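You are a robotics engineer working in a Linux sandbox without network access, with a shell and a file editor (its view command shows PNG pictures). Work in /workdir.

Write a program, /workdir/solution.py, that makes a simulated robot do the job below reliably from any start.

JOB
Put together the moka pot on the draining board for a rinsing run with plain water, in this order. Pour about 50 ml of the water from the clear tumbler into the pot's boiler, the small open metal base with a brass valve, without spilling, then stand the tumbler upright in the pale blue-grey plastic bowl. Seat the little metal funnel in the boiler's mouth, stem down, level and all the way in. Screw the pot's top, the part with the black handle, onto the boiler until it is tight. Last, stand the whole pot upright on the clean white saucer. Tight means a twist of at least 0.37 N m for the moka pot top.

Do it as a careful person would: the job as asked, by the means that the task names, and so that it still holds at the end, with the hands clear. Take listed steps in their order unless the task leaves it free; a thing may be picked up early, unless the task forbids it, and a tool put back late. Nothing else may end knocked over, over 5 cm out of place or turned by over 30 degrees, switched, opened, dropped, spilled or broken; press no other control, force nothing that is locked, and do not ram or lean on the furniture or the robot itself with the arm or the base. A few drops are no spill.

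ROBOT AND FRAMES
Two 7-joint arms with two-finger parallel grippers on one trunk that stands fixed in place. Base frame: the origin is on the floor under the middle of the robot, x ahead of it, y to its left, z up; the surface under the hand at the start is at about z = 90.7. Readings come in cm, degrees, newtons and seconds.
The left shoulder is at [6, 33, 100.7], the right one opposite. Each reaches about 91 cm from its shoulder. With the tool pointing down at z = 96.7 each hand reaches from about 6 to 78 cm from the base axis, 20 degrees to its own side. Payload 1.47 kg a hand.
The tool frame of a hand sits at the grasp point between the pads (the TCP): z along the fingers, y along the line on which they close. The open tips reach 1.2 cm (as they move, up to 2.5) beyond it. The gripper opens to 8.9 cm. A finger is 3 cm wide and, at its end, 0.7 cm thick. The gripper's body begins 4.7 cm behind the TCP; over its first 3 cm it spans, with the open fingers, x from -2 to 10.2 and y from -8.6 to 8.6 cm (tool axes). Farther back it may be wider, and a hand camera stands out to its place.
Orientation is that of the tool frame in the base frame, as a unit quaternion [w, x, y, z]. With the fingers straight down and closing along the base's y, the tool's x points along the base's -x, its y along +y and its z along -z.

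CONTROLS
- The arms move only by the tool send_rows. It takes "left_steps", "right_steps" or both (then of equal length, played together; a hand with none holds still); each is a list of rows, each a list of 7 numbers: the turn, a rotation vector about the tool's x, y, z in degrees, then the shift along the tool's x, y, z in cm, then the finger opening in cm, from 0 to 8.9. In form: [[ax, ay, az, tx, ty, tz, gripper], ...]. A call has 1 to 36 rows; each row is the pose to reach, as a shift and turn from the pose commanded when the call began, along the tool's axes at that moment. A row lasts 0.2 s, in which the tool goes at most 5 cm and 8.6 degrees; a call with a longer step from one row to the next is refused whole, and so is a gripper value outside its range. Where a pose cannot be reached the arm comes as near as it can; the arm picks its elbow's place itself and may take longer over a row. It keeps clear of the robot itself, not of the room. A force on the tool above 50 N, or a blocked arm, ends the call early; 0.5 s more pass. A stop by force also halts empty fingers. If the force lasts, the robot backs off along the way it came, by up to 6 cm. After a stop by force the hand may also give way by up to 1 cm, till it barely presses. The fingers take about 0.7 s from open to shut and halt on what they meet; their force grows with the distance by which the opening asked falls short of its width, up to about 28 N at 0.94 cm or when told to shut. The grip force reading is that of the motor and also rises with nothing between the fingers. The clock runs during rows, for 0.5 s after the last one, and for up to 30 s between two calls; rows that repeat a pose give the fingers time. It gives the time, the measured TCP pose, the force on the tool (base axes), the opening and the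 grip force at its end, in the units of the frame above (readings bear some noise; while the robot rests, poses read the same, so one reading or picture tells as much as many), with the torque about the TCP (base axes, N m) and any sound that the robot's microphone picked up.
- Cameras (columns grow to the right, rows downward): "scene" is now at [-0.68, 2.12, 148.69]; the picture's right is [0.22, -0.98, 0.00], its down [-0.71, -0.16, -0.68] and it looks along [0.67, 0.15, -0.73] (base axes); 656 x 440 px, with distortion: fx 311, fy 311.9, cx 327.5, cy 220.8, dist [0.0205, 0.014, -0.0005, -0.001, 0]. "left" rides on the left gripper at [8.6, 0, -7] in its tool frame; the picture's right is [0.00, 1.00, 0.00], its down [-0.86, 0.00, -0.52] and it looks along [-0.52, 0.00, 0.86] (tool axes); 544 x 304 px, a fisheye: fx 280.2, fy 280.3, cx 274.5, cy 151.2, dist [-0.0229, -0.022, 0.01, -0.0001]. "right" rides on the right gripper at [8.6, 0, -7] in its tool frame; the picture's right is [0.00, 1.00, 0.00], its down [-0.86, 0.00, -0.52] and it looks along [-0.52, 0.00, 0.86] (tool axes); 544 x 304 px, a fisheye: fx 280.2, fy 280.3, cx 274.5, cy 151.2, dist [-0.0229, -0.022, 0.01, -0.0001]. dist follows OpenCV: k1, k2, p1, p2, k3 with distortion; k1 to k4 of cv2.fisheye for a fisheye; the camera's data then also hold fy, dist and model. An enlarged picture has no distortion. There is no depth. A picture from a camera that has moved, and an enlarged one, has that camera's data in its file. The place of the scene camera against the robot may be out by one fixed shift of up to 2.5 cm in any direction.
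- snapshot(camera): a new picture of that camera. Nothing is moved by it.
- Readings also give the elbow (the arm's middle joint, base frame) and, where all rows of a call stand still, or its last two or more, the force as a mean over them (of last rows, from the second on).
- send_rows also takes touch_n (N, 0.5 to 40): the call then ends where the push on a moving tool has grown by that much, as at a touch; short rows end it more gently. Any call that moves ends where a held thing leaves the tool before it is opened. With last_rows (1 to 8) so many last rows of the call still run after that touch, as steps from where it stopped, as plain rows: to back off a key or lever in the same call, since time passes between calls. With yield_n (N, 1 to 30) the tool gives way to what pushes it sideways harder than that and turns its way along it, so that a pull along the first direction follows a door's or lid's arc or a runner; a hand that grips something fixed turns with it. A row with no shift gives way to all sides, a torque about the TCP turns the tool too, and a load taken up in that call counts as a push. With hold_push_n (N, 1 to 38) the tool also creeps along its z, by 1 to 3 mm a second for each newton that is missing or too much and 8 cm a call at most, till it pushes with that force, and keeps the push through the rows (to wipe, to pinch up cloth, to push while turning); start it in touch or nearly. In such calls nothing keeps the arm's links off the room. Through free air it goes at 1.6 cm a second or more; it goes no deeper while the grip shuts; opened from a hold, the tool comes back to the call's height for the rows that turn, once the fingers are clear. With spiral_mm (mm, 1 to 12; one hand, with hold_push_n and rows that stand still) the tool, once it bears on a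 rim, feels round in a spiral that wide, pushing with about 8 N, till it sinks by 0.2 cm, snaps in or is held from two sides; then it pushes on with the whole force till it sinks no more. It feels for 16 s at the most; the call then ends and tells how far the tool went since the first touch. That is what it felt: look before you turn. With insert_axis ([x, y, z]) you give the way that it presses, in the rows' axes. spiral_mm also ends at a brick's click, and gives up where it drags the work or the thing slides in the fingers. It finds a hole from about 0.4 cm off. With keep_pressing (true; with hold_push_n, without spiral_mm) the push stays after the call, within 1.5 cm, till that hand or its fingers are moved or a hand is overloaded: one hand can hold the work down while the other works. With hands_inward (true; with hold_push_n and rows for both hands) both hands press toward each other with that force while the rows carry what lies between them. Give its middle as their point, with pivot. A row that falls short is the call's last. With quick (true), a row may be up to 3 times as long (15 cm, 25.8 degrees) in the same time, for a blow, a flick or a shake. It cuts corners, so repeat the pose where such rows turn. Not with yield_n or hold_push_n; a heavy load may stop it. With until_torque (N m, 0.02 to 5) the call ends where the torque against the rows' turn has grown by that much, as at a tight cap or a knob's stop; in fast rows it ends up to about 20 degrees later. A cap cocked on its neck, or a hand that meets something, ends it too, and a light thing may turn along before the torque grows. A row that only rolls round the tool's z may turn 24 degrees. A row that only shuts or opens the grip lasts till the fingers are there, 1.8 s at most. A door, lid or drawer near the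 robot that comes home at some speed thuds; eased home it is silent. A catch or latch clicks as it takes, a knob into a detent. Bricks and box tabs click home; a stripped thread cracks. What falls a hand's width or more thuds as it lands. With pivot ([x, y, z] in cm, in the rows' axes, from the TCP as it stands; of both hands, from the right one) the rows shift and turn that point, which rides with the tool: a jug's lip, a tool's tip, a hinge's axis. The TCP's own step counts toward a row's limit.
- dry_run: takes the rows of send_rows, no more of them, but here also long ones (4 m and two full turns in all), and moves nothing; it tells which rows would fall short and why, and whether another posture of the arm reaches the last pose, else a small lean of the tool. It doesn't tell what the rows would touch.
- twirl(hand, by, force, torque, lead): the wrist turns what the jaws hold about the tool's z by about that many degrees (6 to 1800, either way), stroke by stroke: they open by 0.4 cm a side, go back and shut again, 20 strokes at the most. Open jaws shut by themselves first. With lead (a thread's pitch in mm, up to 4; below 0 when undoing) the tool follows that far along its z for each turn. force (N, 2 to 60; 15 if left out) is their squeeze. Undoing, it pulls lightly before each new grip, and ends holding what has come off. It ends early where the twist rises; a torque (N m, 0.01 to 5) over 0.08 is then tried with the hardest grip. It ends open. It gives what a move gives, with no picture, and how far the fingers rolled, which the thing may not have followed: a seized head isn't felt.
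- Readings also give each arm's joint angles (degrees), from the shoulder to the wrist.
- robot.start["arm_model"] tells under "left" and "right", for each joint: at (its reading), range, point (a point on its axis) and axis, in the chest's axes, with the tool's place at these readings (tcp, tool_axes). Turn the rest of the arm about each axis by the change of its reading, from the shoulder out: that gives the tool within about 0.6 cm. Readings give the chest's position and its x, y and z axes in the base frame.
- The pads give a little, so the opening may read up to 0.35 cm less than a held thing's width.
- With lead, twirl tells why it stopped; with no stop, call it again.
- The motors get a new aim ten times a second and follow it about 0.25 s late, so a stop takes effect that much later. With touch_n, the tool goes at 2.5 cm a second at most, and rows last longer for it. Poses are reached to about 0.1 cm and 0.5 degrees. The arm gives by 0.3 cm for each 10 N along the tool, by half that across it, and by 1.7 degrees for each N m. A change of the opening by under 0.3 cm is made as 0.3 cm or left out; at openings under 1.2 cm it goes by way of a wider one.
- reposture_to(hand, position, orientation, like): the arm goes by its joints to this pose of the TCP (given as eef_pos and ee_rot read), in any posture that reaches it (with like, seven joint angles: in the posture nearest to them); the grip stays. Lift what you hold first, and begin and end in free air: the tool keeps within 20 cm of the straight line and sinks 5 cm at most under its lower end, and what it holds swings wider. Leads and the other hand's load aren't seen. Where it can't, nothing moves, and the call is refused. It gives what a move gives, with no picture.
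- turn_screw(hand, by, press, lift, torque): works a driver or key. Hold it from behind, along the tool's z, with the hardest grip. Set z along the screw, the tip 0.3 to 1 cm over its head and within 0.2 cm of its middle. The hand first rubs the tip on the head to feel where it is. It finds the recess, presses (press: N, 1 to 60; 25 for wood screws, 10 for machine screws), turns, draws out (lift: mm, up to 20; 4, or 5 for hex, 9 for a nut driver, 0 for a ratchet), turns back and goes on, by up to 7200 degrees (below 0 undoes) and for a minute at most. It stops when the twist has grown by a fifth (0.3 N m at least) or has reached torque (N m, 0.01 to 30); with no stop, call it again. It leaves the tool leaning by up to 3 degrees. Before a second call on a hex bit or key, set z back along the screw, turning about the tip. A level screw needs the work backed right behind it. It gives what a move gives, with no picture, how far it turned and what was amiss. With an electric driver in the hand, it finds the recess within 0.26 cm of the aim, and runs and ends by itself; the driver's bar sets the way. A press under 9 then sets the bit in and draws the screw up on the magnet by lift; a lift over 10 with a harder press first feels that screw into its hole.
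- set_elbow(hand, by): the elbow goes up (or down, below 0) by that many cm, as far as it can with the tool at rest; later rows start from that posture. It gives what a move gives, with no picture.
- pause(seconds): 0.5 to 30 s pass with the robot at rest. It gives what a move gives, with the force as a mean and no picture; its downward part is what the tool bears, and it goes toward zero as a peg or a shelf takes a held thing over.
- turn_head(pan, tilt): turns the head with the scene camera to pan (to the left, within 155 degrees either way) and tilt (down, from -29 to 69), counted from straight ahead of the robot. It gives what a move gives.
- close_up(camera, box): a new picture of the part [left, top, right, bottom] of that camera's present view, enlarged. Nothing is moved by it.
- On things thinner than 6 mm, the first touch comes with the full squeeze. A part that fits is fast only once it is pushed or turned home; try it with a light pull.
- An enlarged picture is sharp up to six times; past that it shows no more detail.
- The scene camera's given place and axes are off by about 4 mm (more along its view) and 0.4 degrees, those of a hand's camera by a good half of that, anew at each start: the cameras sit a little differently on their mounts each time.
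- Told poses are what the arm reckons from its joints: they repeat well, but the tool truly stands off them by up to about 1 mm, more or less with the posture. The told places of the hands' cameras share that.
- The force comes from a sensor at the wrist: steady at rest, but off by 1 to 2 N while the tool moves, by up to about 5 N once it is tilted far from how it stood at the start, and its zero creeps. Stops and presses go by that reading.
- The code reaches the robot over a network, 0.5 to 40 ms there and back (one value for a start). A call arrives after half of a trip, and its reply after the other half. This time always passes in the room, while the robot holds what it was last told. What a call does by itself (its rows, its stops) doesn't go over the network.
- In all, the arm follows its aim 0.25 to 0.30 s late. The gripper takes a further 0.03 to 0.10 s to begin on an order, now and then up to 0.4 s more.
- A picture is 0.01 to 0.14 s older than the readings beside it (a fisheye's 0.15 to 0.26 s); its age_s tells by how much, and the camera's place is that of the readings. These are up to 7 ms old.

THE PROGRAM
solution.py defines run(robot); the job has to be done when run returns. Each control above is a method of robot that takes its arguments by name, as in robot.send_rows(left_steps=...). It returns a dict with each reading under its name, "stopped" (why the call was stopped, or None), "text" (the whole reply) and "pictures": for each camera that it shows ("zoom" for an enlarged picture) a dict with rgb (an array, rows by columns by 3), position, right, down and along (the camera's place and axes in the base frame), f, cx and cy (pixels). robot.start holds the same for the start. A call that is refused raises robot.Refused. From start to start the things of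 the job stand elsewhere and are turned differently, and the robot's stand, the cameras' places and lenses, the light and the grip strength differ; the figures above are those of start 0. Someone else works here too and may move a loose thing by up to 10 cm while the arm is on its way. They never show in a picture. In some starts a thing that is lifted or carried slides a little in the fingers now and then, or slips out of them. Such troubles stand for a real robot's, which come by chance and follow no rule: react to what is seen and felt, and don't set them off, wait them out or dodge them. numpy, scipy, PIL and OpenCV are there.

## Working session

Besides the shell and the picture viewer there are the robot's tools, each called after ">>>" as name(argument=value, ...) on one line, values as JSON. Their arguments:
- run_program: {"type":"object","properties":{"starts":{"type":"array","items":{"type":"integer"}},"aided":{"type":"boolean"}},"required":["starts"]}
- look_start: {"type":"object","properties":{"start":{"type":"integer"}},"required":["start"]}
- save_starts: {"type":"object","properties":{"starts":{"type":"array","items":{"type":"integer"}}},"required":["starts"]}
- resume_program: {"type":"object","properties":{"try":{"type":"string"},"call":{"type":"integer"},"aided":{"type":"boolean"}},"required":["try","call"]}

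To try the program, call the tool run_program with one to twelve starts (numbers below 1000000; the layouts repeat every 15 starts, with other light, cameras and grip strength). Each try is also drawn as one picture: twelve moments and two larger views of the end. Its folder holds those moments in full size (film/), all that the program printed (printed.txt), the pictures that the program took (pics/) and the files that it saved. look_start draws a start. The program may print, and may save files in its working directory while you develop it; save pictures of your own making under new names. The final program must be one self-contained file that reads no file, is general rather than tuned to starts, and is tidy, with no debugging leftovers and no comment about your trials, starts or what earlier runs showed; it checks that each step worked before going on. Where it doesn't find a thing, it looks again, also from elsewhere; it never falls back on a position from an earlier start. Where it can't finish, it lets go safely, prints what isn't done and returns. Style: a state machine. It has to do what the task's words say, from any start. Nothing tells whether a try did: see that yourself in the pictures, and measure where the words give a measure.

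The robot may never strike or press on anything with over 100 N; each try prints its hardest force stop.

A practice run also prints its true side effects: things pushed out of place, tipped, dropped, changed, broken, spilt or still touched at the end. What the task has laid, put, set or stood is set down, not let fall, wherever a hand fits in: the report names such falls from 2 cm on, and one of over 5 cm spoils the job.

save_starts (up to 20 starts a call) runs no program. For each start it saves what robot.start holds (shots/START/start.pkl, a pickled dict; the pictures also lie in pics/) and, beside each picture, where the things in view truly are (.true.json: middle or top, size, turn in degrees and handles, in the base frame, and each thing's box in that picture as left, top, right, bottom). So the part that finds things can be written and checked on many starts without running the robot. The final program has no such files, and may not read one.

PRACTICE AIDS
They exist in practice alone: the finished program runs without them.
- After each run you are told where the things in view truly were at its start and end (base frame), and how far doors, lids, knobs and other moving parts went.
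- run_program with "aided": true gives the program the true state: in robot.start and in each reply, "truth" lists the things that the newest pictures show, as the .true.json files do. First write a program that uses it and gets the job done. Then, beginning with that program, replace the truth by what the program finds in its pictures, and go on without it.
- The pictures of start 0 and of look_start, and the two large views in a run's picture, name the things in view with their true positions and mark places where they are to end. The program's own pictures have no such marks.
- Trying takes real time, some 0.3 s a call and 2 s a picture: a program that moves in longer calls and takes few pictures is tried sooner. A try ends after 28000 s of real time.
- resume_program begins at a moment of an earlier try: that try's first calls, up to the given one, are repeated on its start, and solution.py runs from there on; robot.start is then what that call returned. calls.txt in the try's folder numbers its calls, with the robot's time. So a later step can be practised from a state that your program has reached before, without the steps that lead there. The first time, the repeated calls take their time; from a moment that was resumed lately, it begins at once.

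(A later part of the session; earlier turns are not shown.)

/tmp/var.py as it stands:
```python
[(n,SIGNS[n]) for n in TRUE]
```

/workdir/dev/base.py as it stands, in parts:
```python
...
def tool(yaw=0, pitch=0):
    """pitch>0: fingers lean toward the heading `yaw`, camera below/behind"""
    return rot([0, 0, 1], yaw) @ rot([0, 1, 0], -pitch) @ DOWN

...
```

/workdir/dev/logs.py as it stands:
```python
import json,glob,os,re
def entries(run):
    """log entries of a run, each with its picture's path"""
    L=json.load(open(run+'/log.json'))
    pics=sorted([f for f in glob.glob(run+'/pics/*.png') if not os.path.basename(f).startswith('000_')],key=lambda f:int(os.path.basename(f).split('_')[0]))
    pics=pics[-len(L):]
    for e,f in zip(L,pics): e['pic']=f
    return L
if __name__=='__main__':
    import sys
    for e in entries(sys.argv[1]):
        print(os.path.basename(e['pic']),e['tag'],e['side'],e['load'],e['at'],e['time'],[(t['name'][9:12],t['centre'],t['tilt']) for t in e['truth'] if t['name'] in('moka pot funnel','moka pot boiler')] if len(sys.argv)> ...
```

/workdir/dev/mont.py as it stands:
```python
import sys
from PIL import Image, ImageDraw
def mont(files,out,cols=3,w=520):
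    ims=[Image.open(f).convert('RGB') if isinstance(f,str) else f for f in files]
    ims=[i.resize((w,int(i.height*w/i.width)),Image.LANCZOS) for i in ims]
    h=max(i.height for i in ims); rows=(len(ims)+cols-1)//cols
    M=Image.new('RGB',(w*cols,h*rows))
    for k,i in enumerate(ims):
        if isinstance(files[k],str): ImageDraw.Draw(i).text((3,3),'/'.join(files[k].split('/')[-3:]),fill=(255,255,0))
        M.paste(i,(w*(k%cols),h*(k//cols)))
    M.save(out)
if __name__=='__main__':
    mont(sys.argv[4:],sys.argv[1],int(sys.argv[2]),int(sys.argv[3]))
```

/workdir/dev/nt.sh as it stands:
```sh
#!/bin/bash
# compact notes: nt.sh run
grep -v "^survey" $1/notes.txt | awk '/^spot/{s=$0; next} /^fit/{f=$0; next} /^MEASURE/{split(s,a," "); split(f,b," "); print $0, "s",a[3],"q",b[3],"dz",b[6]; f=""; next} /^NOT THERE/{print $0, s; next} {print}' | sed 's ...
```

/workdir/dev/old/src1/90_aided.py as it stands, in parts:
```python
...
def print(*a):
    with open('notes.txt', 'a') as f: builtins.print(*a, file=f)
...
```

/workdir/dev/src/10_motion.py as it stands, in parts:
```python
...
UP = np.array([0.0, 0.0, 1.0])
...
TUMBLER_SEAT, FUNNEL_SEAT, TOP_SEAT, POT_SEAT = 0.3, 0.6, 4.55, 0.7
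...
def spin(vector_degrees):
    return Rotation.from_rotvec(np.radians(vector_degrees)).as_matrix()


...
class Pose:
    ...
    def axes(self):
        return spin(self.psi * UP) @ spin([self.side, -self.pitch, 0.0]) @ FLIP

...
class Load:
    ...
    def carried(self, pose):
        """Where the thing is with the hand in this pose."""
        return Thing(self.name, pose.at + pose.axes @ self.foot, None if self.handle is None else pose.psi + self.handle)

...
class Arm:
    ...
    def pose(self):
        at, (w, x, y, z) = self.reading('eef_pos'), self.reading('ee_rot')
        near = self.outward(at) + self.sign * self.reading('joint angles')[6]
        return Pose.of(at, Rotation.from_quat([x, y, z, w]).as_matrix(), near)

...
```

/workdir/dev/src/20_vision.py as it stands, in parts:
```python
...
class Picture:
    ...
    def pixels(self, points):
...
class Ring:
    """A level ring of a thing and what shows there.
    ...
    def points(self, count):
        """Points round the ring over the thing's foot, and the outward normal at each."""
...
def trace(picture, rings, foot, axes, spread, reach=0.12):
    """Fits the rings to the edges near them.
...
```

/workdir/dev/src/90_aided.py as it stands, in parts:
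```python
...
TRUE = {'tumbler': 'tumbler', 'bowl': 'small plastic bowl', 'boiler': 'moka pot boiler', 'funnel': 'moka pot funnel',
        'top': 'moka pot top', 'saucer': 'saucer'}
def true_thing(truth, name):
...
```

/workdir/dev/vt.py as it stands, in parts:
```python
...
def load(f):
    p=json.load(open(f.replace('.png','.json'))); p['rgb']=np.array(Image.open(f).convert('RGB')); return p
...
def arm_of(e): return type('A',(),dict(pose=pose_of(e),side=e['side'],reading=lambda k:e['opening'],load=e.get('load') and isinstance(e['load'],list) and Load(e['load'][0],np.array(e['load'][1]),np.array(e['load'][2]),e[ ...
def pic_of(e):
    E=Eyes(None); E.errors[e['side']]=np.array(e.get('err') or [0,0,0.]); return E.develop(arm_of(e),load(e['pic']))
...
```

```bash
cd /workdir; for d in runs/020_start1[67] runs/021_start3[12] runs/021_start44; do echo $d $(tail -1 $d/calls.txt); done; dev/nt.sh runs/024_start58 200 | sed -n '/== take_tumbler/,$p' | head -48
```

```text
runs/020_start16 23 12.8 s close_up
runs/020_start17 22 12.3 s close_up
runs/021_start31 51 68.0 s snapshot
runs/021_start32 74 90.7 s snapshot
runs/021_start44 46 59.0 s snapshot
== take_tumbler 75.60
MEASURE tumbler left [0.13 0.06 0.00]  s 0.94 q 0.73 dz -0.05]
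HAND lifted tumbler [-0.02 0.07 0.00] tilt 0 exp 0 w 7.35 t 98.20 call 73
== pour 98.20
held 0.74 [-0.05 -0.06 -0.03] [-0.01 0.00 -0.01] [3.96 0.25 0.72 3.96]
HAND ready tumbler [0.23 -0.03 0.48] tilt 49 exp 49 w 7.28 t 116.00 call 82
HAND poured tumbler [0.55 -0.00 0.66] tilt 46 exp 49 w 7.28 t 124.90 call 86
held 0.68 [0.83 -0.07 0.95] [-0.02 0.01 -0.04] [2.84 0.26 0.53 2.82]
POUR -60 full 100.2 first 48.5 last 69.5 poured 41.8 lag 4.0 None
== pour 133.50
held 0.70 [0.83 -0.06 0.95] [-0.02 0.01 -0.04] [2.85 0.26 0.55 2.82]
HAND ready tumbler [0.95 -0.03 0.94] tilt 53 exp 58 w 7.25 t 147.00 call 103
   MOVED boiler [38.39 -4.59 90.60] [38.80 -6.40 90.57] hand right [33.73 -31.14 115.60] t 148.00
NOT THERE boiler [0.41 -1.81 -0.03] spot boiler 0.72 [0.76 -1.28]
TROUBLE the boiler has been moved
== recover 148.00
== look_round 167.50
== clear_way 187.10
MEASURE boiler right [0.13 0.16 0.04]  s 0.86 q 0.93 dz -0.12]
== pour 195.40
held 0.76 [0.81 -0.12 0.83] [-0.04 0.01 -0.06] [2.86 0.25 0.67 2.88]
   ! 215.20 send_rows stopped in row 14 (left hand): the held thing left the tool; the commanded pose is now the measured one
TROUBLE the tumbler slipped out of the fingers
== recover 215.20
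== look_round 228.70
== clear_way 245.40
MEASURE boiler left [0.07 0.08 0.02]  s 0.91 q 0.93 dz -0.12]
== take_tumbler 257.50
   MOVED tumbler [34.55 1.25 90.56] [59.40 17.50 89.53] hand left [32.19 3.84 109.70] t 261.60
   MOVED tumbler [34.55 1.25 90.56] [59.40 17.50 89.53] hand left [32.19 3.84 109.70] t 261.60
MEASURE tumbler left None FAILED s 0.15 q  dz 
TROUBLE the tumbler is not where it was
== give_up 261.60
```

View /workdir/runs/024_start58/film.png

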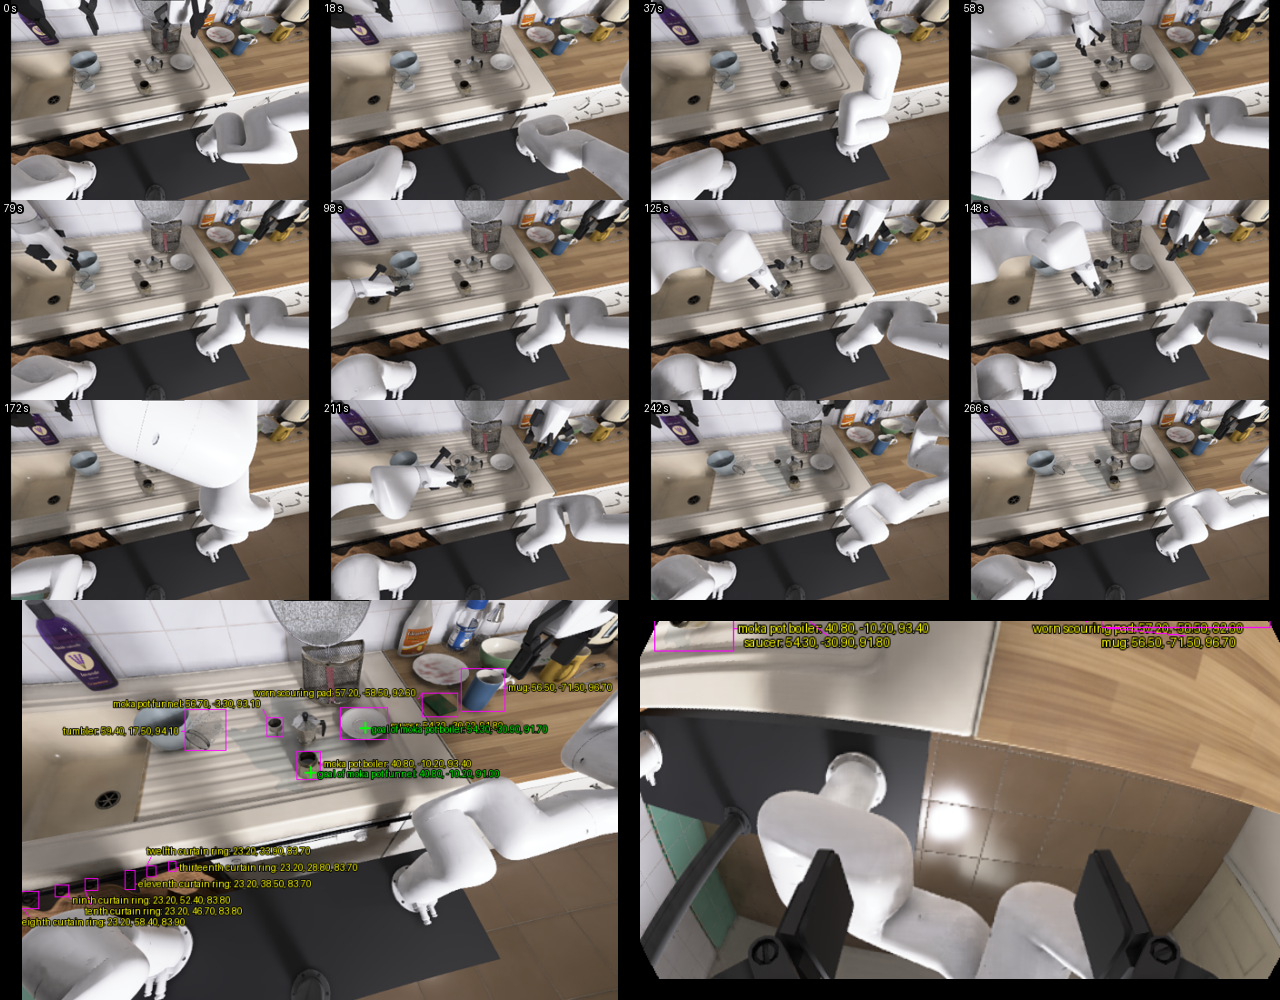

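```bash
cd /workdir; python3 - <<'E'
import sys; sys.path.insert(0,'dev')
from logs import entries
from mont import mont
fs=[]
for s,tags in ((48,[('lifted','top'),('over base','top')]),(49,[('lifted','top'),('over base','top')]),(52,[('over base','top')]),(48,[('lifted','funnel')]),(53,[('lifted','funnel'),('over mouth','funnel')]),(58,[('ready','tumbler')])):
    L=entries(f'runs/024_start{s}')
    for tag,n in tags:
        e=next(e for e in L if e['tag']==tag and e['load'] and e['load'][0]==n); fs.append(e['pic'])
        print(s,tag,e['at'],[(t['name'],t['centre'],t['yaw'],t['tilt'],t.get('foot_top_z')) for t in e['truth'] if t['name'] in ('moka pot '+n,n,'moka pot lid'*(n=='top')) and 'yaw' in t], [t for t in e['truth'] if t['name']=='moka pot lid' and n=='top'][:1] if s==49 else '')
mont(fs,'/tmp/m.png',3,520)
E
```

```text
48 lifted [55.97, 0.91, 98.05] [('moka pot top', [55.9, -0.3, 95.5], -90.0, 0, [92.0, 99.0])] 
48 over base [42.18, 5.91, 104.05] [('moka pot top', [43.2, 6.5, 101.5], 29.0, 1, [98.0, 105.0])] 
49 lifted [56.02, -5.64, 98.06] [('moka pot top', [56.2, -6.8, 95.3], -90.0, 4, [91.6, 99.0])] [{'name': 'moka pot lid', 'centre': [56.0, -5.6, 99.5], 'handles': [[55.9, -5.6, 101.1]], 'moves': 'turns', 'axis': [1.0, 0.0, 0.06], 'pivot': [56.1, -9.5, 98.9], 'now': -0.0, 'shut_open': [0.0, 110.0]}]
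49 over base [38.66, 7.85, 103.99] [('moka pot top', [39.3, 8.9, 101.1], 34.0, 9, [97.1, 105.1])] [{'name': 'moka pot lid', 'centre': [38.7, 7.7, 105.3], 'handles': [[38.8, 7.6, 106.9]], 'moves': 'turns', 'axis': [-0.55, 0.82, 0.15], 'pivot': [41.8, 10.0, 104.7], 'now': -0.0, 'shut_open': [0.0, 110.0]}]
52 over base [39.49, 17.79, 103.94] [('moka pot top', [40.2, 18.8, 101.1], 39.0, 5, [97.3, 104.9])] 
48 lifted [36.55, 18.74, 98.94] [('moka pot funnel', [36.5, 18.8, 94.5], -150.0, 1, [91.9, 97.0])] 
53 lifted [44.96, 21.47, 98.87] [('moka pot funnel', [45.0, 21.3, 94.5], -65.0, 4, [91.8, 97.2])] 
53 over mouth [41.02, 8.67, 101.07] [('moka pot funnel', [41.1, 8.5, 96.7], -69.0, 4, [93.9, 99.4])] 
58 ready [34.53, 1.95, 98.95] [('tumbler', [35.6, 0.2, 98.1], -96.0, 49, [91.0, 105.1])] 
```

View /tmp/m.png

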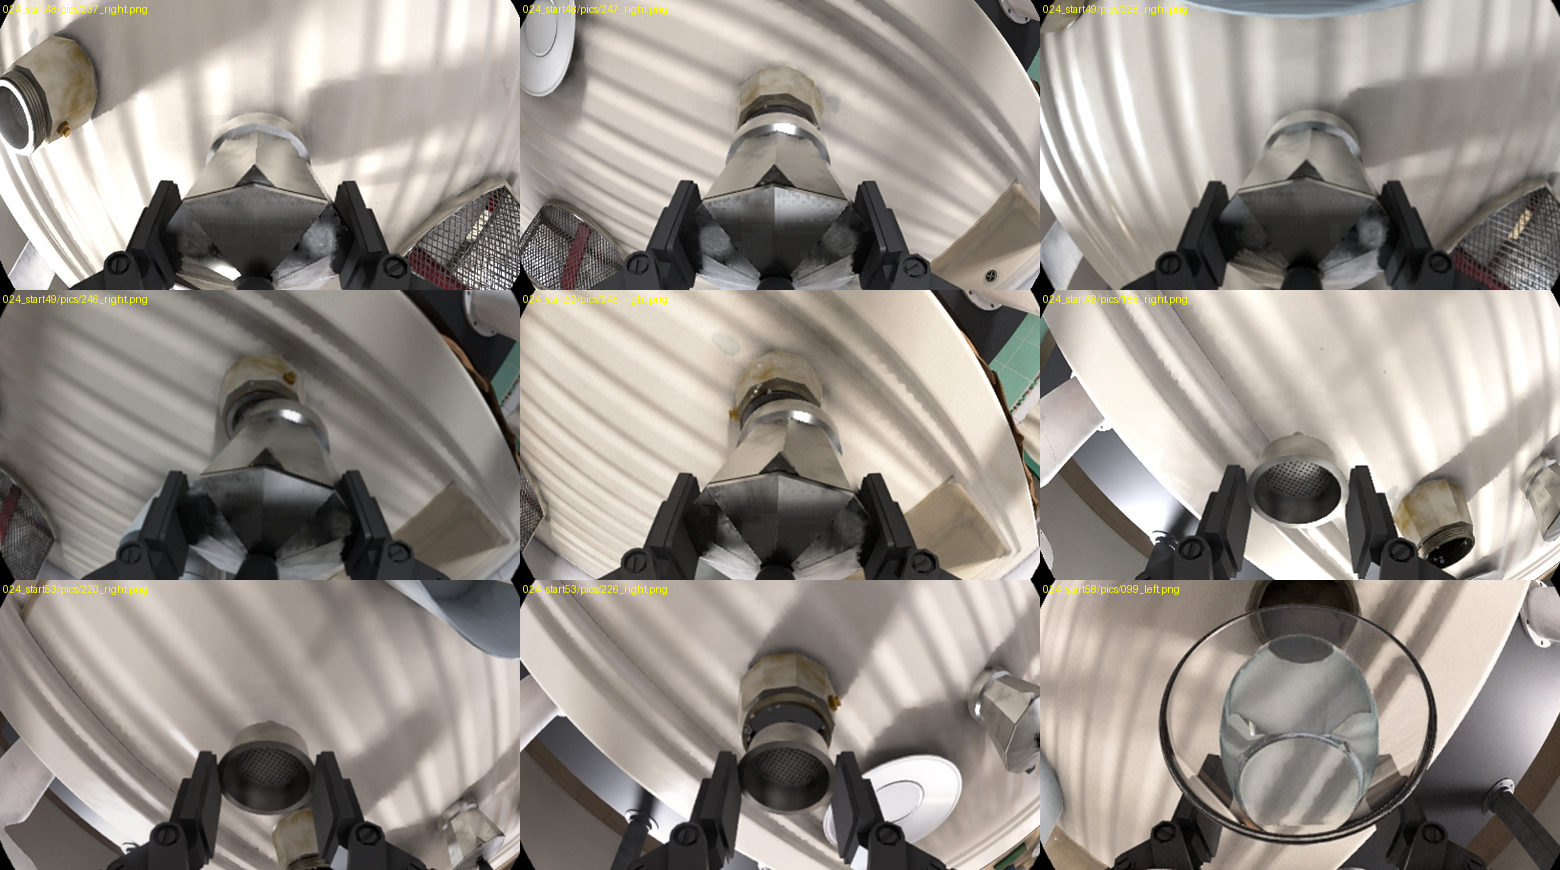

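```bash
cd /workdir; echo 52; dev/nt.sh runs/024_start52 130 | sed -n '/== take_funnel/,$p' | head -42; echo 53;  dev/nt.sh runs/024_start53 130 | sed -n '/== take_funnel/,$p' | head -44
```

```text
52
== take_funnel 193.40
MEASURE funnel right [0.11 0.09 0.01]  s 0.99 q 0.93 dz -0.02]
HAND lifted funnel [-0.12 -0.08 -0.02] tilt 0 exp 0 w 4.77 t 212.40 call 153
== seat_funnel 212.40
MEASURE boiler right [0.09 0.09 -0.01]  s 0.84 q 0.90 dz -0.12]
HAND over mouth funnel [-0.18 -0.13 0.06] tilt 1 exp 0 w 4.77 t 218.40 call 159
  poke [0.00 0.00 0.00] [-0.01 0.04 1.73]
     press [-0.05 -0.02 1.73] [0.25 1.16 1.97]
  poke [-0.02 0.10 0.00] [0.01 0.10 1.76]
     press [0.01 0.10 1.74] [-0.05 -0.03 1.91]
  poke [-0.10 0.10 0.00] [-0.09 0.07 1.78]
     press [-0.10 0.07 1.77] [0.48 -0.37 1.61]
  poke [0.06 0.00 0.00] [0.08 -0.03 0.92]
funnel down [0.08 -0.00 0.36]
MEASURE base right [0.02 0.08 -0.01]  s 0.75 q 0.97 dz 0.03]
flange [-0.00 0.00 -0.03]
== take_top 260.70
MEASURE top right [0.07 -0.07 0.03] -0.22  s 0.86 q 1.00 dz -0.08]
HAND lifted top [0.06 0.01 -0.00] tilt 0 exp 0 w 6.96 t 276.10 call 205
== set_top 276.10
MEASURE base right [0.09 0.11 -0.01]  s 0.72 q 0.98 dz 0.07]
HAND over base top [0.04 0.17 0.31] tilt 5 exp 1 w 6.96 t 288.50 call 212
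top short [0.01 -0.01 1.64]
== run_thread 293.60
stroke 0 [0.01 -0.04 12.04] 0.05 [-0.40 -2.40 9.30]
stroke 0 [-0.08 0.31 11.98] 0.05 [-1.00 2.60 9.30]
stroke 0 [0.24 0.14 11.96] 0.10 [2.70 1.60 10.70]
HAND stroke top [0.00 0.23 0.16] tilt 3 exp 1 w 6.96 t 302.50 call 218
regrip 0.00
stroke 1 [0.02 0.31 8.08] 0.06 [-2.70 -1.30 11.30]
stroke 1 [0.28 0.15 8.00] 0.05 [0.50 -2.90 10.10]
stroke 1 [0.45 0.24 6.56] 0.10 [2.70 -0.20 11.80]
HAND stroke top [-16.12 7.32 -1.08] tilt 144 exp 0 w 0.00 t 324.50 call 230
regrip 0.00
stroke 2 [0.15 0.61 9.07] 0.04 [-3.10 1.90 10.90]
stroke 2 [0.38 0.58 8.86] 0.03 [-1.00 3.50 11.70]
stroke 2 [0.61 0.45 8.54] 0.02 [2.10 1.80 12.40]
HAND stroke top [-15.83 7.45 1.05] tilt 144 exp 1 w 0.00 t 350.70 call 241
boiler weight -0.91
TROUBLE the thread did not catch
== recover 356.60
== look_round 369.90
53
== take_funnel 216.10
MEASURE funnel right [0.06 -0.03 -0.02]  s 0.99 q 0.99 dz -0.02]
HAND lifted funnel [-0.14 0.14 -0.03] tilt 4 exp 0 w 4.52 t 237.30 call 189
== seat_funnel 237.30
MEASURE boiler right [-0.05 -0.04 -0.02]  s 0.84 q 0.90 dz -0.15]
HAND over mouth funnel [-0.09 0.17 -0.01] tilt 4 exp 0 w 4.52 t 243.90 call 195
  poke [0.00 0.00 0.00] [-0.04 -0.02 1.73]
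     press [-0.03 0.00 1.71] [-0.06 0.01 1.86]
  poke [0.08 0.04 0.00] [0.09 0.09 1.69]
     press [0.07 0.09 1.64] [-0.45 0.07 2.02]
  poke [-0.06 0.12 0.00] [-0.04 0.12 1.76]
     press [-0.02 0.12 1.72] [-0.10 -0.03 1.88]
  poke [-0.14 0.06 0.00] [-0.14 0.09 1.79]
     press [-0.13 0.10 1.78] [0.35 -0.11 1.81]
  poke [-0.14 -0.02 0.00] [-0.15 -0.03 1.79]
     press [-0.14 -0.03 1.78] [0.25 0.06 1.94]
  poke [0.00 -0.10 0.00] [0.07 -0.09 1.72]
     press [0.07 -0.14 1.71] [-0.08 0.50 1.86]
  poke [0.06 -0.02 0.00] [0.04 0.00 1.66]
     press [0.04 -0.04 1.67] [0.15 0.61 2.45]
  poke [0.02 0.22 0.00] [0.02 0.20 1.83]
     press [0.03 0.22 1.82] [-0.21 -0.73 2.25]
  poke [-0.08 0.20 0.00] [-0.04 0.22 1.82]
     press [-0.05 0.21 1.46] [0.29 -0.13 -0.04]
funnel down [-0.03 0.16 0.33]
MEASURE base right [-0.02 -0.04 -0.02]  s 0.74 q 0.96 dz 0.09]
flange [0.08 0.02 -0.01]
== take_top 311.80
MEASURE top right [0.05 -0.14 -0.02] -72.11  s 0.81 q 0.97 dz -0.08]
HAND lifted top [0.12 0.04 0.01] tilt 0 exp 0 w 6.96 t 327.80 call 263
== set_top 327.80
MEASURE base right [0.01 0.04 -0.02]  s 0.71 q 0.97 dz 0.07]
HAND over base top [0.12 0.04 0.05] tilt 0 exp 0 w 6.96 t 340.10 call 270
top short [0.03 0.00 0.37]
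== run_thread 347.20
stroke 0 [0.12 0.06 10.82] 0.08 [0.60 -1.60 10.90]
stroke 0 [0.15 0.15 10.80] 0.05 [1.50 2.60 10.40]
stroke 0 [0.37 0.02 10.71] 0.07 [4.20 0.50 9.70]
HAND stroke top [0.19 0.05 -0.04] tilt 0 exp 1 w 6.96 t 356.00 call 276
regrip 6.96
stroke 1 [0.40 0.16 10.50] 0.06 [0.70 -0.30 11.00]
stroke 1 [0.47 0.20 10.44] 0.04 [0.70 1.10 12.70]
stroke 1 [0.49 0.15 10.37] 0.13 [1.40 -1.20 12.20]
HAND stroke top [0.17 0.05 -0.18] tilt 0 exp 1 w 6.96 t 377.80 call 288
```

```bash
cd /workdir; for s in 46 47 48 49 50 51 52 53 55 59; do echo $s $(grep -c "poke" runs/024_start$s/notes.txt) $(grep -h "funnel down\|^flange\|top short\|boiler weight" runs/024_start$s/notes.txt); done; echo 54; dev/nt.sh runs/024_start54 150 | tail -32
```

```text
46 4 funnel down [0.22 -0.08 0.36] flange [0.02 0.05 0.06] top short [0.04 0.04 0.99] boiler weight 1.62
47 1 funnel down [0.05 0.07 0.34] flange [0.01 0.02 -0.06] top short [0.02 -0.02 0.94] boiler weight 1.49
48 1 funnel down [0.00 0.01 0.30] flange [0.04 0.05 0.02] top short [-0.00 0.05 0.33] boiler weight 1.51
49 1 funnel down [0.00 -0.04 0.27] flange [0.04 -0.04 -0.05] top short [0.01 0.01 1.81] boiler weight 1.73
50 1 funnel down [-0.08 0.01 0.40] flange [-0.02 -0.01 0.04] top short [0.03 0.04 1.12] boiler weight 1.43
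51 1 funnel down [-0.00 -0.01 0.22] flange [-0.01 -0.01 -0.05]
52 4 funnel down [0.08 -0.00 0.36] flange [-0.00 0.00 -0.03] top short [0.01 -0.01 1.64] boiler weight -0.91 top short [-0.05 0.05 -0.27]
53 9 funnel down [-0.03 0.16 0.33] flange [0.08 0.02 -0.01] top short [0.03 0.00 0.37]
55 14 funnel down [-0.08 -0.02 0.21] flange [-0.01 0.01 -0.06] top short [-0.04 0.04 0.38] boiler weight 1.85
59 1 funnel down [0.01 0.04 0.28] flange [0.03 -0.04 -0.07] top short [-0.00 0.04 0.31] boiler weight 1.51
54
== look_round 0.00
== calibrate 23.10
calibrated right [-0.16 -0.02 0.42]
calibrated left [-0.13 0.21 -0.01]
== clear_way 66.40
SHIFT boiler left 0.00 [60.68 13.30 90.47] [53.10 -0.26 90.57]
MEASURE boiler left [-0.04 0.07 -0.00]  s 0.85 q 0.90 dz -0.11]
   MOVED boiler [60.86 13.27 90.47] [68.30 15.00 90.45] hand left [60.87 13.27 101.87] t 75.10
NOT THERE boiler [7.44 1.73 -0.02] spot boiler 0.71 [7.24 1.84]
TROUBLE the boiler has been moved
== recover 75.10
== look_round 84.90
== clear_way 103.60
SHIFT boiler left 0.00 [68.10 14.84 90.46] [53.24 -1.26 90.58]
MEASURE boiler left [-0.11 0.02 0.01]  s 0.82 q 0.92 dz -0.06]
NOT THERE boiler [0.11 -0.02 -0.01] spot boiler 0.83 [0.52 0.52]
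TROUBLE the boiler has been moved
== recover 123.20
== look_round 130.20
== clear_way 149.20
SHIFT boiler left 0.00 [67.96 14.70 90.46] [53.38 -1.40 90.58]
MEASURE boiler left [-0.11 -0.01 0.01]  s 0.81 q 0.93 dz -0.09]
NOT THERE boiler [0.11 0.01 -0.01] spot boiler 0.83 [0.40 0.64]
TROUBLE the boiler has been moved
== give_up 164.40
```

```bash
cd /workdir; python3 - <<'E'
import sys; sys.path.insert(0,'dev')
from logs import entries
from mont import mont
fs=[]
L=entries('runs/024_start53')
fs+=[e['pic'] for e in L if e['tag']=='measure top'][:4]
L=entries('runs/024_start51')
fs+=[e['pic'] for e in L if e['tag']=='trouble'][:3]
fs+=[e['pic'] for e in L if e['tag']=='survey'][8:12]
L=entries('runs/024_start52')
fs+=[e['pic'] for e in L if e['tag']=='survey'][8:12]
print(len(fs))
mont(fs[:12],'/tmp/m.png',4,400)
E
dev/nt.sh runs/024_start53 | grep -n "top" | head -8
```

```text
11
62:== take_top 311.80
63:MEASURE top right [0.05 -0.14 -0.02] -72.11  s 0.81 q 0.97 dz -0.08]
64:HAND lifted top [0.12 0.04 0.01] tilt 0 exp 0 w 6.96 t 327.80 call 263
65:== set_top 327.80
67:HAND over base top [0.12 0.04 0.05] tilt 0 exp 0 w 6.96 t 340.10 call 270
68:top short [0.03 0.00 0.37]
73:HAND stroke top [0.19 0.05 -0.04] tilt 0 exp 1 w 6.96 t 356.00 call 276
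78:HAND stroke top [0.17 0.05 -0.18] tilt 0 exp 1 w 6.96 t 377.80 call 288
```

View /tmp/m.png

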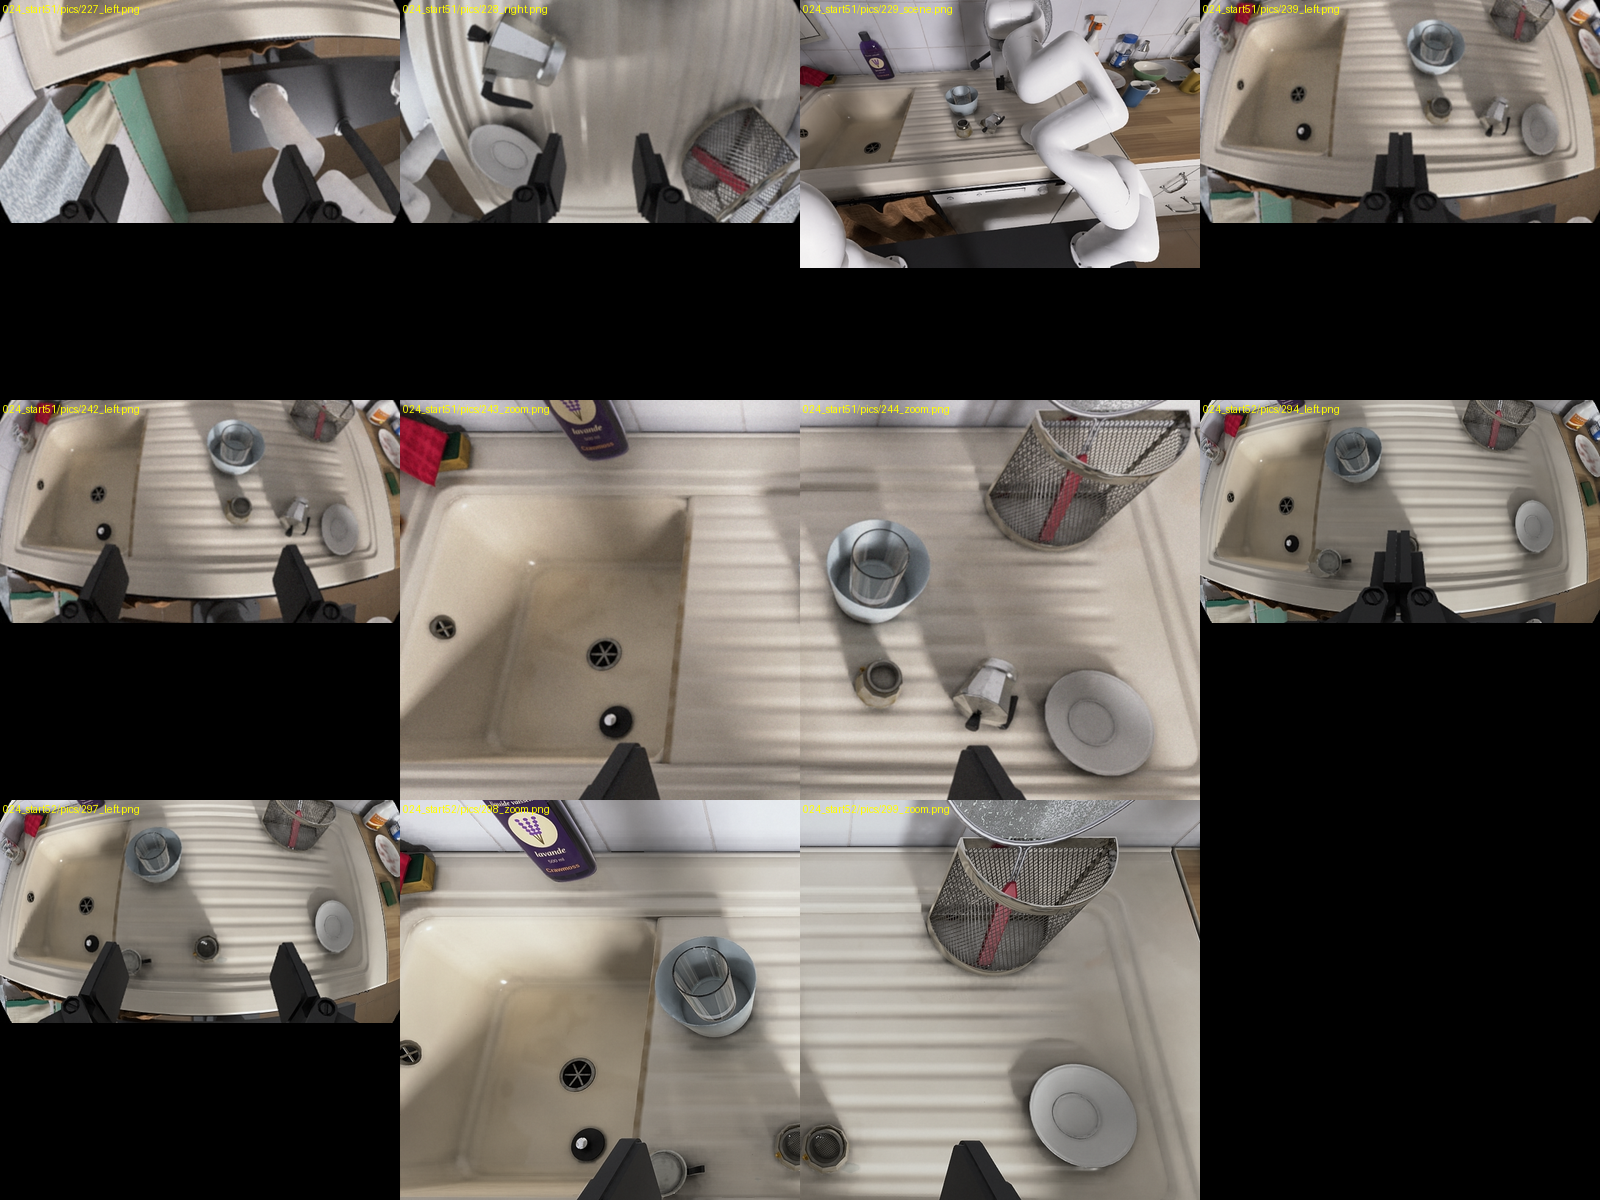

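```bash
cd /workdir; python3 - <<'E'
import sys; sys.path.insert(0,'dev')
from logs import entries
from mont import mont
fs=[]
L=entries('runs/024_start53')
fs+=[e['pic'] for e in L if e['tag']=='sight top'][:2]
fs+=[e['pic'] for e in L if e['tag']=='lifted' and e['load'][0]=='top'][:1]
mont(fs[:12],'/tmp/m.png',3,480)
E
```

```text
(no output)
```

View /tmp/m.png

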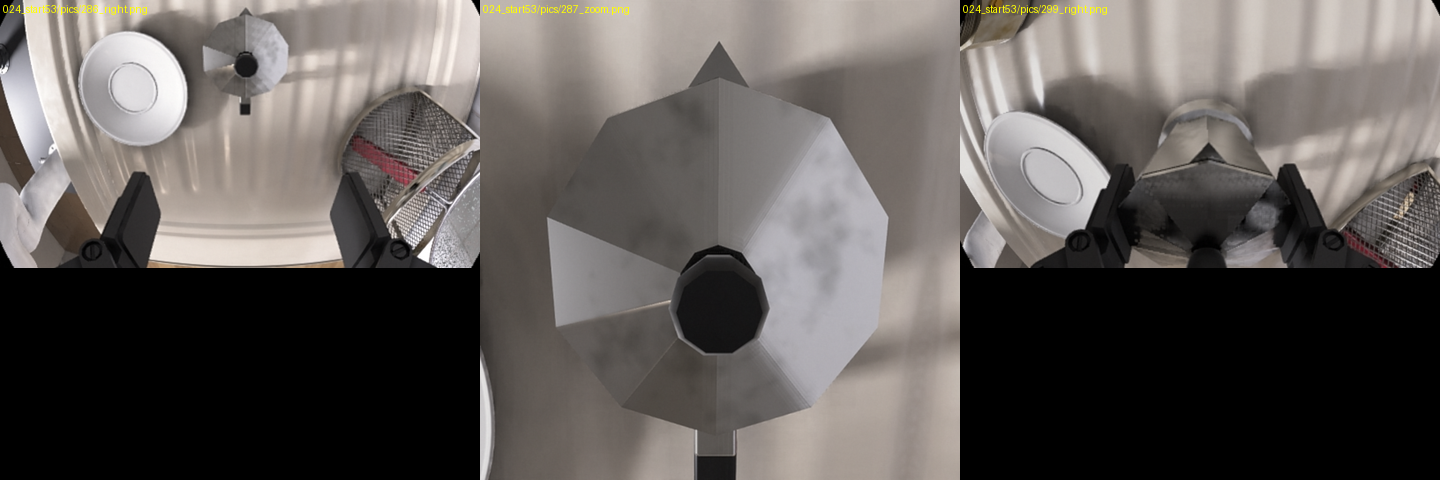

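```bash
cd /workdir; cat > /tmp/h1.py <<'E'
exec(open('/workdir/dev/vt.py').read())
from mont import mont
ims=[]
for s,tag,n in ((48,'over base','top'),(47,'lifted','top'),(47,'pot up','pot'),(47,'over mouth','funnel')):
    L=entries(f'/workdir/runs/024_start{s}')
    e=next(e for e in L if e['tag']==tag and e['load'] and e['load'][0]==n)
    arm=arm_of(e); pic=pic_of(e); raw=np.array(Image.open(e['pic']).convert('RGB'))
    t=arm.load.carried(arm.pose); foot=t.foot+(n=='pot')*TOP_SEAT*UP
    K=3; img=cv2.resize(raw,None,fx=K,fy=K,interpolation=cv2.INTER_CUBIC)
    rings=[Ring('edge',3.7,7.05,corners=10),Ring('edge',2.7,0.0),Ring('edge',2.7,1.2)] if n!='funnel' else [Ring('edge',2.29,5.1),Ring('edge',1.95,5.1),Ring('edge',2.15,3.3),Ring('edge',0.45,0)]
    if n=='pot': rings+=[Ring('edge',3.55,-4.55)]
    for r in rings:
        for u,v in pic.pixels(foot+r.points(40)[0]@spin((t.handle or 0)*UP).T): cv2.circle(img,(int((u+.5)*K),int((v+.5)*K)),2,(0,255,0),-1)
    ims.append(Image.fromarray(img[80*K:,162*K:382*K])); print(arm.load)
mont(ims,'/tmp/m.png',2,660)
E
python3 /tmp/h1.py
```

```text
Load(name='top', foot=array([0.02, 0.  , 6.  ]), axis=array([ 0.,  0., -1.]), width=6.97, handle=179.95927552149521)
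Load(name='top', foot=array([0.04, 0.  , 6.02]), axis=array([ 0.,  0., -1.]), width=6.95, handle=-179.75693994495003)
Load(name='pot', foot=array([-0.01, -0.01, 10.59]), axis=array([ 0.,  0., -1.]), width=6.95, handle=-35.34603751747204)
Load(name='funnel', foot=array([0.  , 0.  , 6.88]), axis=array([-0.,  0., -1.]), width=4.67, handle=None)
```

View /tmp/m.png

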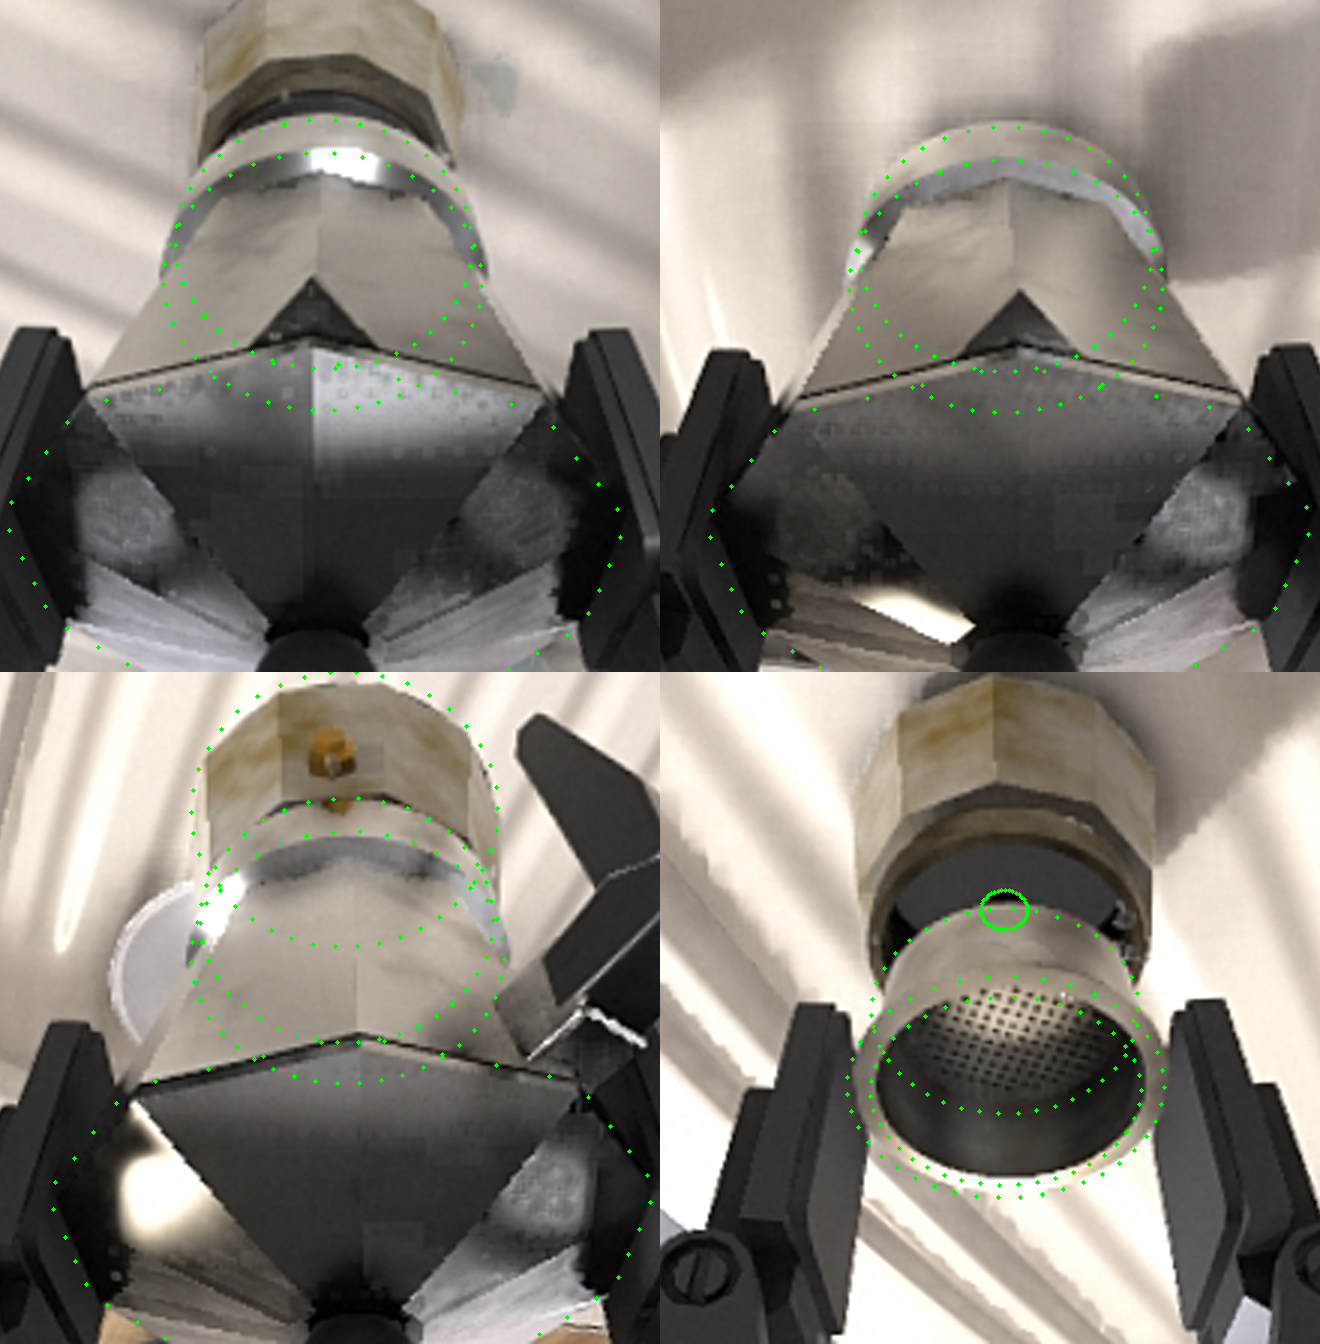

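```bash
cd /workdir; cat > /tmp/h2.py <<'E'
exec(open('/workdir/dev/vt.py').read())
import itertools
def edge_ways(picture, blur):
    """The direction of the edge at each pixel, as a doubled angle whose length nears 1 at a clear edge."""
    light = cv2.GaussianBlur(np.log(picture.rgb), (0, 0), blur)
    down, right = (np.nan_to_num(slope) * blur for slope in np.gradient(light, axis=(0, 1)))
    ways = np.stack([(right ** 2 - down ** 2).mean(-1), (2 * right * down).mean(-1)], axis=-1)
    return ways / ((right ** 2 + down ** 2).mean(-1)[..., None] + 0.025 ** 2)

def agreement(picture, ways, at, tangents):
    pixels = picture.pixels(at)
    along = picture.pixels(at + 0.01 * tangents) - pixels
    angle = 2 * np.arctan2(along[..., 1], along[..., 0])
    seen = cv2.remap(ways, pixels.astype(np.float32), None, cv2.INTER_LINEAR)
    return -seen[..., 0] * np.cos(angle) - seen[..., 1] * np.sin(angle)

HELD={'top':[Ring('edge',3.7,7.0,facing=(0.7,1),corners=10),Ring('edge',2.72,1.2,facing=(0.2,1)),Ring('edge',2.72,0.0,facing=(0.5,1))],
 'funnel':[Ring('rise',1.95,5.1),Ring('edge',2.29,5.1,facing=(-1,0.3)),Ring('edge',2.15,3.3,facing=(0.4,1))]}
def in_hand(picture,rings,foot,axes,tool):
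    pivot=rings[0].height*UP
    toward=(picture.eye-foot)@axes*[1,1,0]; toward/=np.linalg.norm(toward)
    P,T=[],[]
    for ring in rings:
        p,n=ring.points(80); c=n@toward; use=(c>=ring.facing[0])&(c<=ring.facing[1]); P.append(p[use]-pivot); T.append(np.cross(UP,n[use]))
    P,T=np.concatenate(P),np.concatenate(T)
    grid=np.array(list(itertools.product(np.linspace(-.45,.45,7),np.linspace(-.3,1.5,13),np.linspace(-12,12,13),np.linspace(-12,12,9))))
    turned=Rotation.from_rotvec(grid[:,2:]@tool.T[:2],degrees=True).as_matrix()@axes
    middles=foot+axes@pivot+grid[:,:2]@tool.T[::2]
    sc=agreement(picture,edge_ways(picture,2.0),middles[:,None]+P@turned.transpose(0,2,1),T@turned.transpose(0,2,1)).mean(1)
    sc-=0.02*np.linalg.norm(grid/[.5,1,10,10],axis=1)
    k=sc.argmax()
    f,a,q=trace(picture,rings,middles[k]-turned[k]@pivot,turned[k],[.2,.2,.2,3,3,3 if rings[0].corners else .01],0.15)
    return f,a,q,sc[k],grid[k]
if __name__=='__main__':
  exec(open('/tmp/var.py').read())
  name=sys.argv[1]; R=[]
  for run in sorted(glob.glob('/workdir/runs/024*')):
    for e in entries(run):
        if not e['load'] or e['load'][0]!=name or e['tag'] not in sys.argv[2:]: continue
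        arm=arm_of(e); pic=pic_of(e); t=arm.load.carried(arm.pose); A=arm.pose.axes
        n={'pot':'top'}.get(name,name); foot=t.foot+(name=='pot')*TOP_SEAT*UP
        t0=time.time(); f,a,q,s,g=in_hand(pic,HELD[n],foot,spin((t.handle or 0)*UP),A)
        tt=true_thing(e['truth'],n); til=[x['tilt'] for x in e['truth'] if x['name']==TRUE[n]]
        h={'top':3.47,'funnel':2.55}[n]
        print(run[-2:],e['tag'][:6],'q%.2f s%.2f'%(q,s),'mid',A.T@(f+h*a[:,2]-foot-h*UP),'ax',np.degrees(A.T@a[:,2])[:2].round(1),'true',tt and A.T@(tt.foot-foot),til, 'world low',(f+3.3*a[:,2]-foot-3.3*UP)[:2] if n=='funnel' else '')
E
echo > /tmp/var.py; python3 /tmp/h2.py top 'over base' lifted; python3 /tmp/h2.py funnel 'over mouth'
```

```text
46 lifted q0.79 s0.58 mid [ 0.23  0.02 -0.31] ax [0.7 1.3] true [ 0.   -0.03 -0.02] [1] world low 
46 over b q0.74 s0.76 mid [ 0.21  0.06 -0.29] ax [ 1.1 -0.9] true [ 0.09  0.03 -0.04] [0] world low 
47 lifted q0.59 s0.62 mid [-0.43  0.03  0.1 ] ax [4.4 0.8] true [ 0.14 -0.03 -0.04] [0] world low 
47 over b q0.74 s0.78 mid [ 0.34 -0.08 -0.37] ax [1.4 0.6] true [ 0.16 -0.05 -0.02] [0] world low 
48 lifted q0.53 s0.58 mid [-0.29 -0.19 -0.06] ax [ 5.  -0.5] true [ 0.07 -0.08  0.02] [0] world low 
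48 over b q0.72 s0.79 mid [ 0.28  0.01 -0.3 ] ax [ 1.5 -0.8] true [0.09 0.06 0.02] [1] world low 
49 lifted q0.81 s0.71 mid [ 0.25  0.27 -0.06] ax [-0.4 -4.4] true [0.04 0.12 0.26] [4] world low 
49 over b q0.71 s0.70 mid [ 0.26  0.45 -0.11] ax [ 0.5 -9.8] true [0.08 0.19 0.39] [9] world low 
50 lifted q0.80 s0.57 mid [ 0.11  0.05 -0.28] ax [0.4 1.2] true [-0.02  0.03 -0.04] [0] world low 
50 over b q0.60 s0.72 mid [ 0.17 -0.07 -0.28] ax [ 1.3 -0.1] true [ 0.05 -0.01 -0.02] [1] world low 
51 lifted q0.76 s0.63 mid [ 0.24  0.06 -0.38] ax [0.8 1.3] true [ 0.01 -0.01  0.08] [0] world low 
52 lifted q0.58 s0.59 mid [ 0.05  0.13 -0.69] ax [ 6.2 -0.2] true [ 0.05  0.01 -0.  ] [0] world low 
52 over b q0.64 s0.72 mid [0.14 0.25 0.09] ax [ 0.6 -3.8] true [0.03 0.14 0.31] [5] world low 
52 over b q0.42 s0.54 mid [ 0.49 -0.06  1.22] ax [-3.3  2.6] true [-8.23 18.21  5.94] [144] world low 
53 lifted q0.60 s0.60 mid [ 0.14  0.06 -0.84] ax [ 6.2 -1.1] true [0.12 0.03 0.01] [0] world low 
53 over b q0.79 s0.75 mid [ 0.24 -0.01 -0.19] ax [0.6 0.6] true [0.11 0.02 0.05] [0] world low 
53 lifted q0.53 s0.58 mid [ 0.36 -0.04 -1.18] ax [ 6.3 -0.3] true [0.01 0.11 0.01] [1] world low 
55 lifted q0.86 s0.70 mid [ 0.22  0.08 -0.33] ax [0.9 1. ] true [ 0.08 -0.01  0.02] [0] world low 
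55 over b q0.84 s0.79 mid [ 0.11  0.04 -0.32] ax [0.1 1.5] true [0.05 0.04 0.05] [0] world low 
59 lifted q0.76 s0.64 mid [ 0.26 -0.01 -0.33] ax [ 1.7 -0.3] true [0.15 0.06 0.02] [0] world low 
59 over b q0.72 s0.81 mid [ 0.19 -0.07 -0.26] ax [ 1.4 -0.2] true [ 0.06 -0.03  0.01] [0] world low 
46 over m q0.78 s0.59 mid [-0.07 -0.13  0.2 ] ax [1.2 0.8] true [-0.01 -0.02 -0.05] [1] world low [-0.12  0.06]
47 over m q0.43 s0.50 mid [-0.36  0.06  0.75] ax [-0.5  0.8] true [0.1  0.04 0.  ] [0] world low [-0.12 -0.36]
48 over m q0.47 s0.52 mid [-0.36 -0.18  0.75] ax [-0.4  0.6] true [ 0.02 -0.11 -0.04] [0] world low [-0.32 -0.24]
49 over m q0.70 s0.61 mid [-0.07 -0.04  0.2 ] ax [0.8 0.1] true [-0.05  0.02  0.06] [0] world low [-0.07  0.01]
50 over m q0.72 s0.55 mid [-0.13  0.01  0.22] ax [ 0.8 -0.2] true [-0.13 -0.01 -0.02] [0] world low [-0.07 -0.1 ]
51 over m q0.81 s0.60 mid [-0.14  0.02  0.19] ax [ 1.  -0.6] true [-0.04  0.05  0.04] [1] world low [-0.09 -0.09]
52 over m q0.77 s0.56 mid [-0.19 -0.06  0.28] ax [1.2 0.7] true [-0.19 -0.11  0.06] [1] world low [-0.1  -0.15]
53 over m q0.65 s0.52 mid [-0.27  0.2   0.27] ax [ 2.2 -4. ] true [-0.09  0.16 -0.01] [4] world low [-0.04 -0.28]
55 over m q0.42 s0.56 mid [-0.76  0.13  1.04] ax [ 7.4 -1.8] true [-0.    0.    0.04] [1] world low [-0.19 -0.64]
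59 over m q0.49 s0.56 mid [-0.35  0.04  0.7 ] ax [-0.7 -0.5] true [0.01 0.02 0.07] [1] world low [-0.25 -0.26]
```

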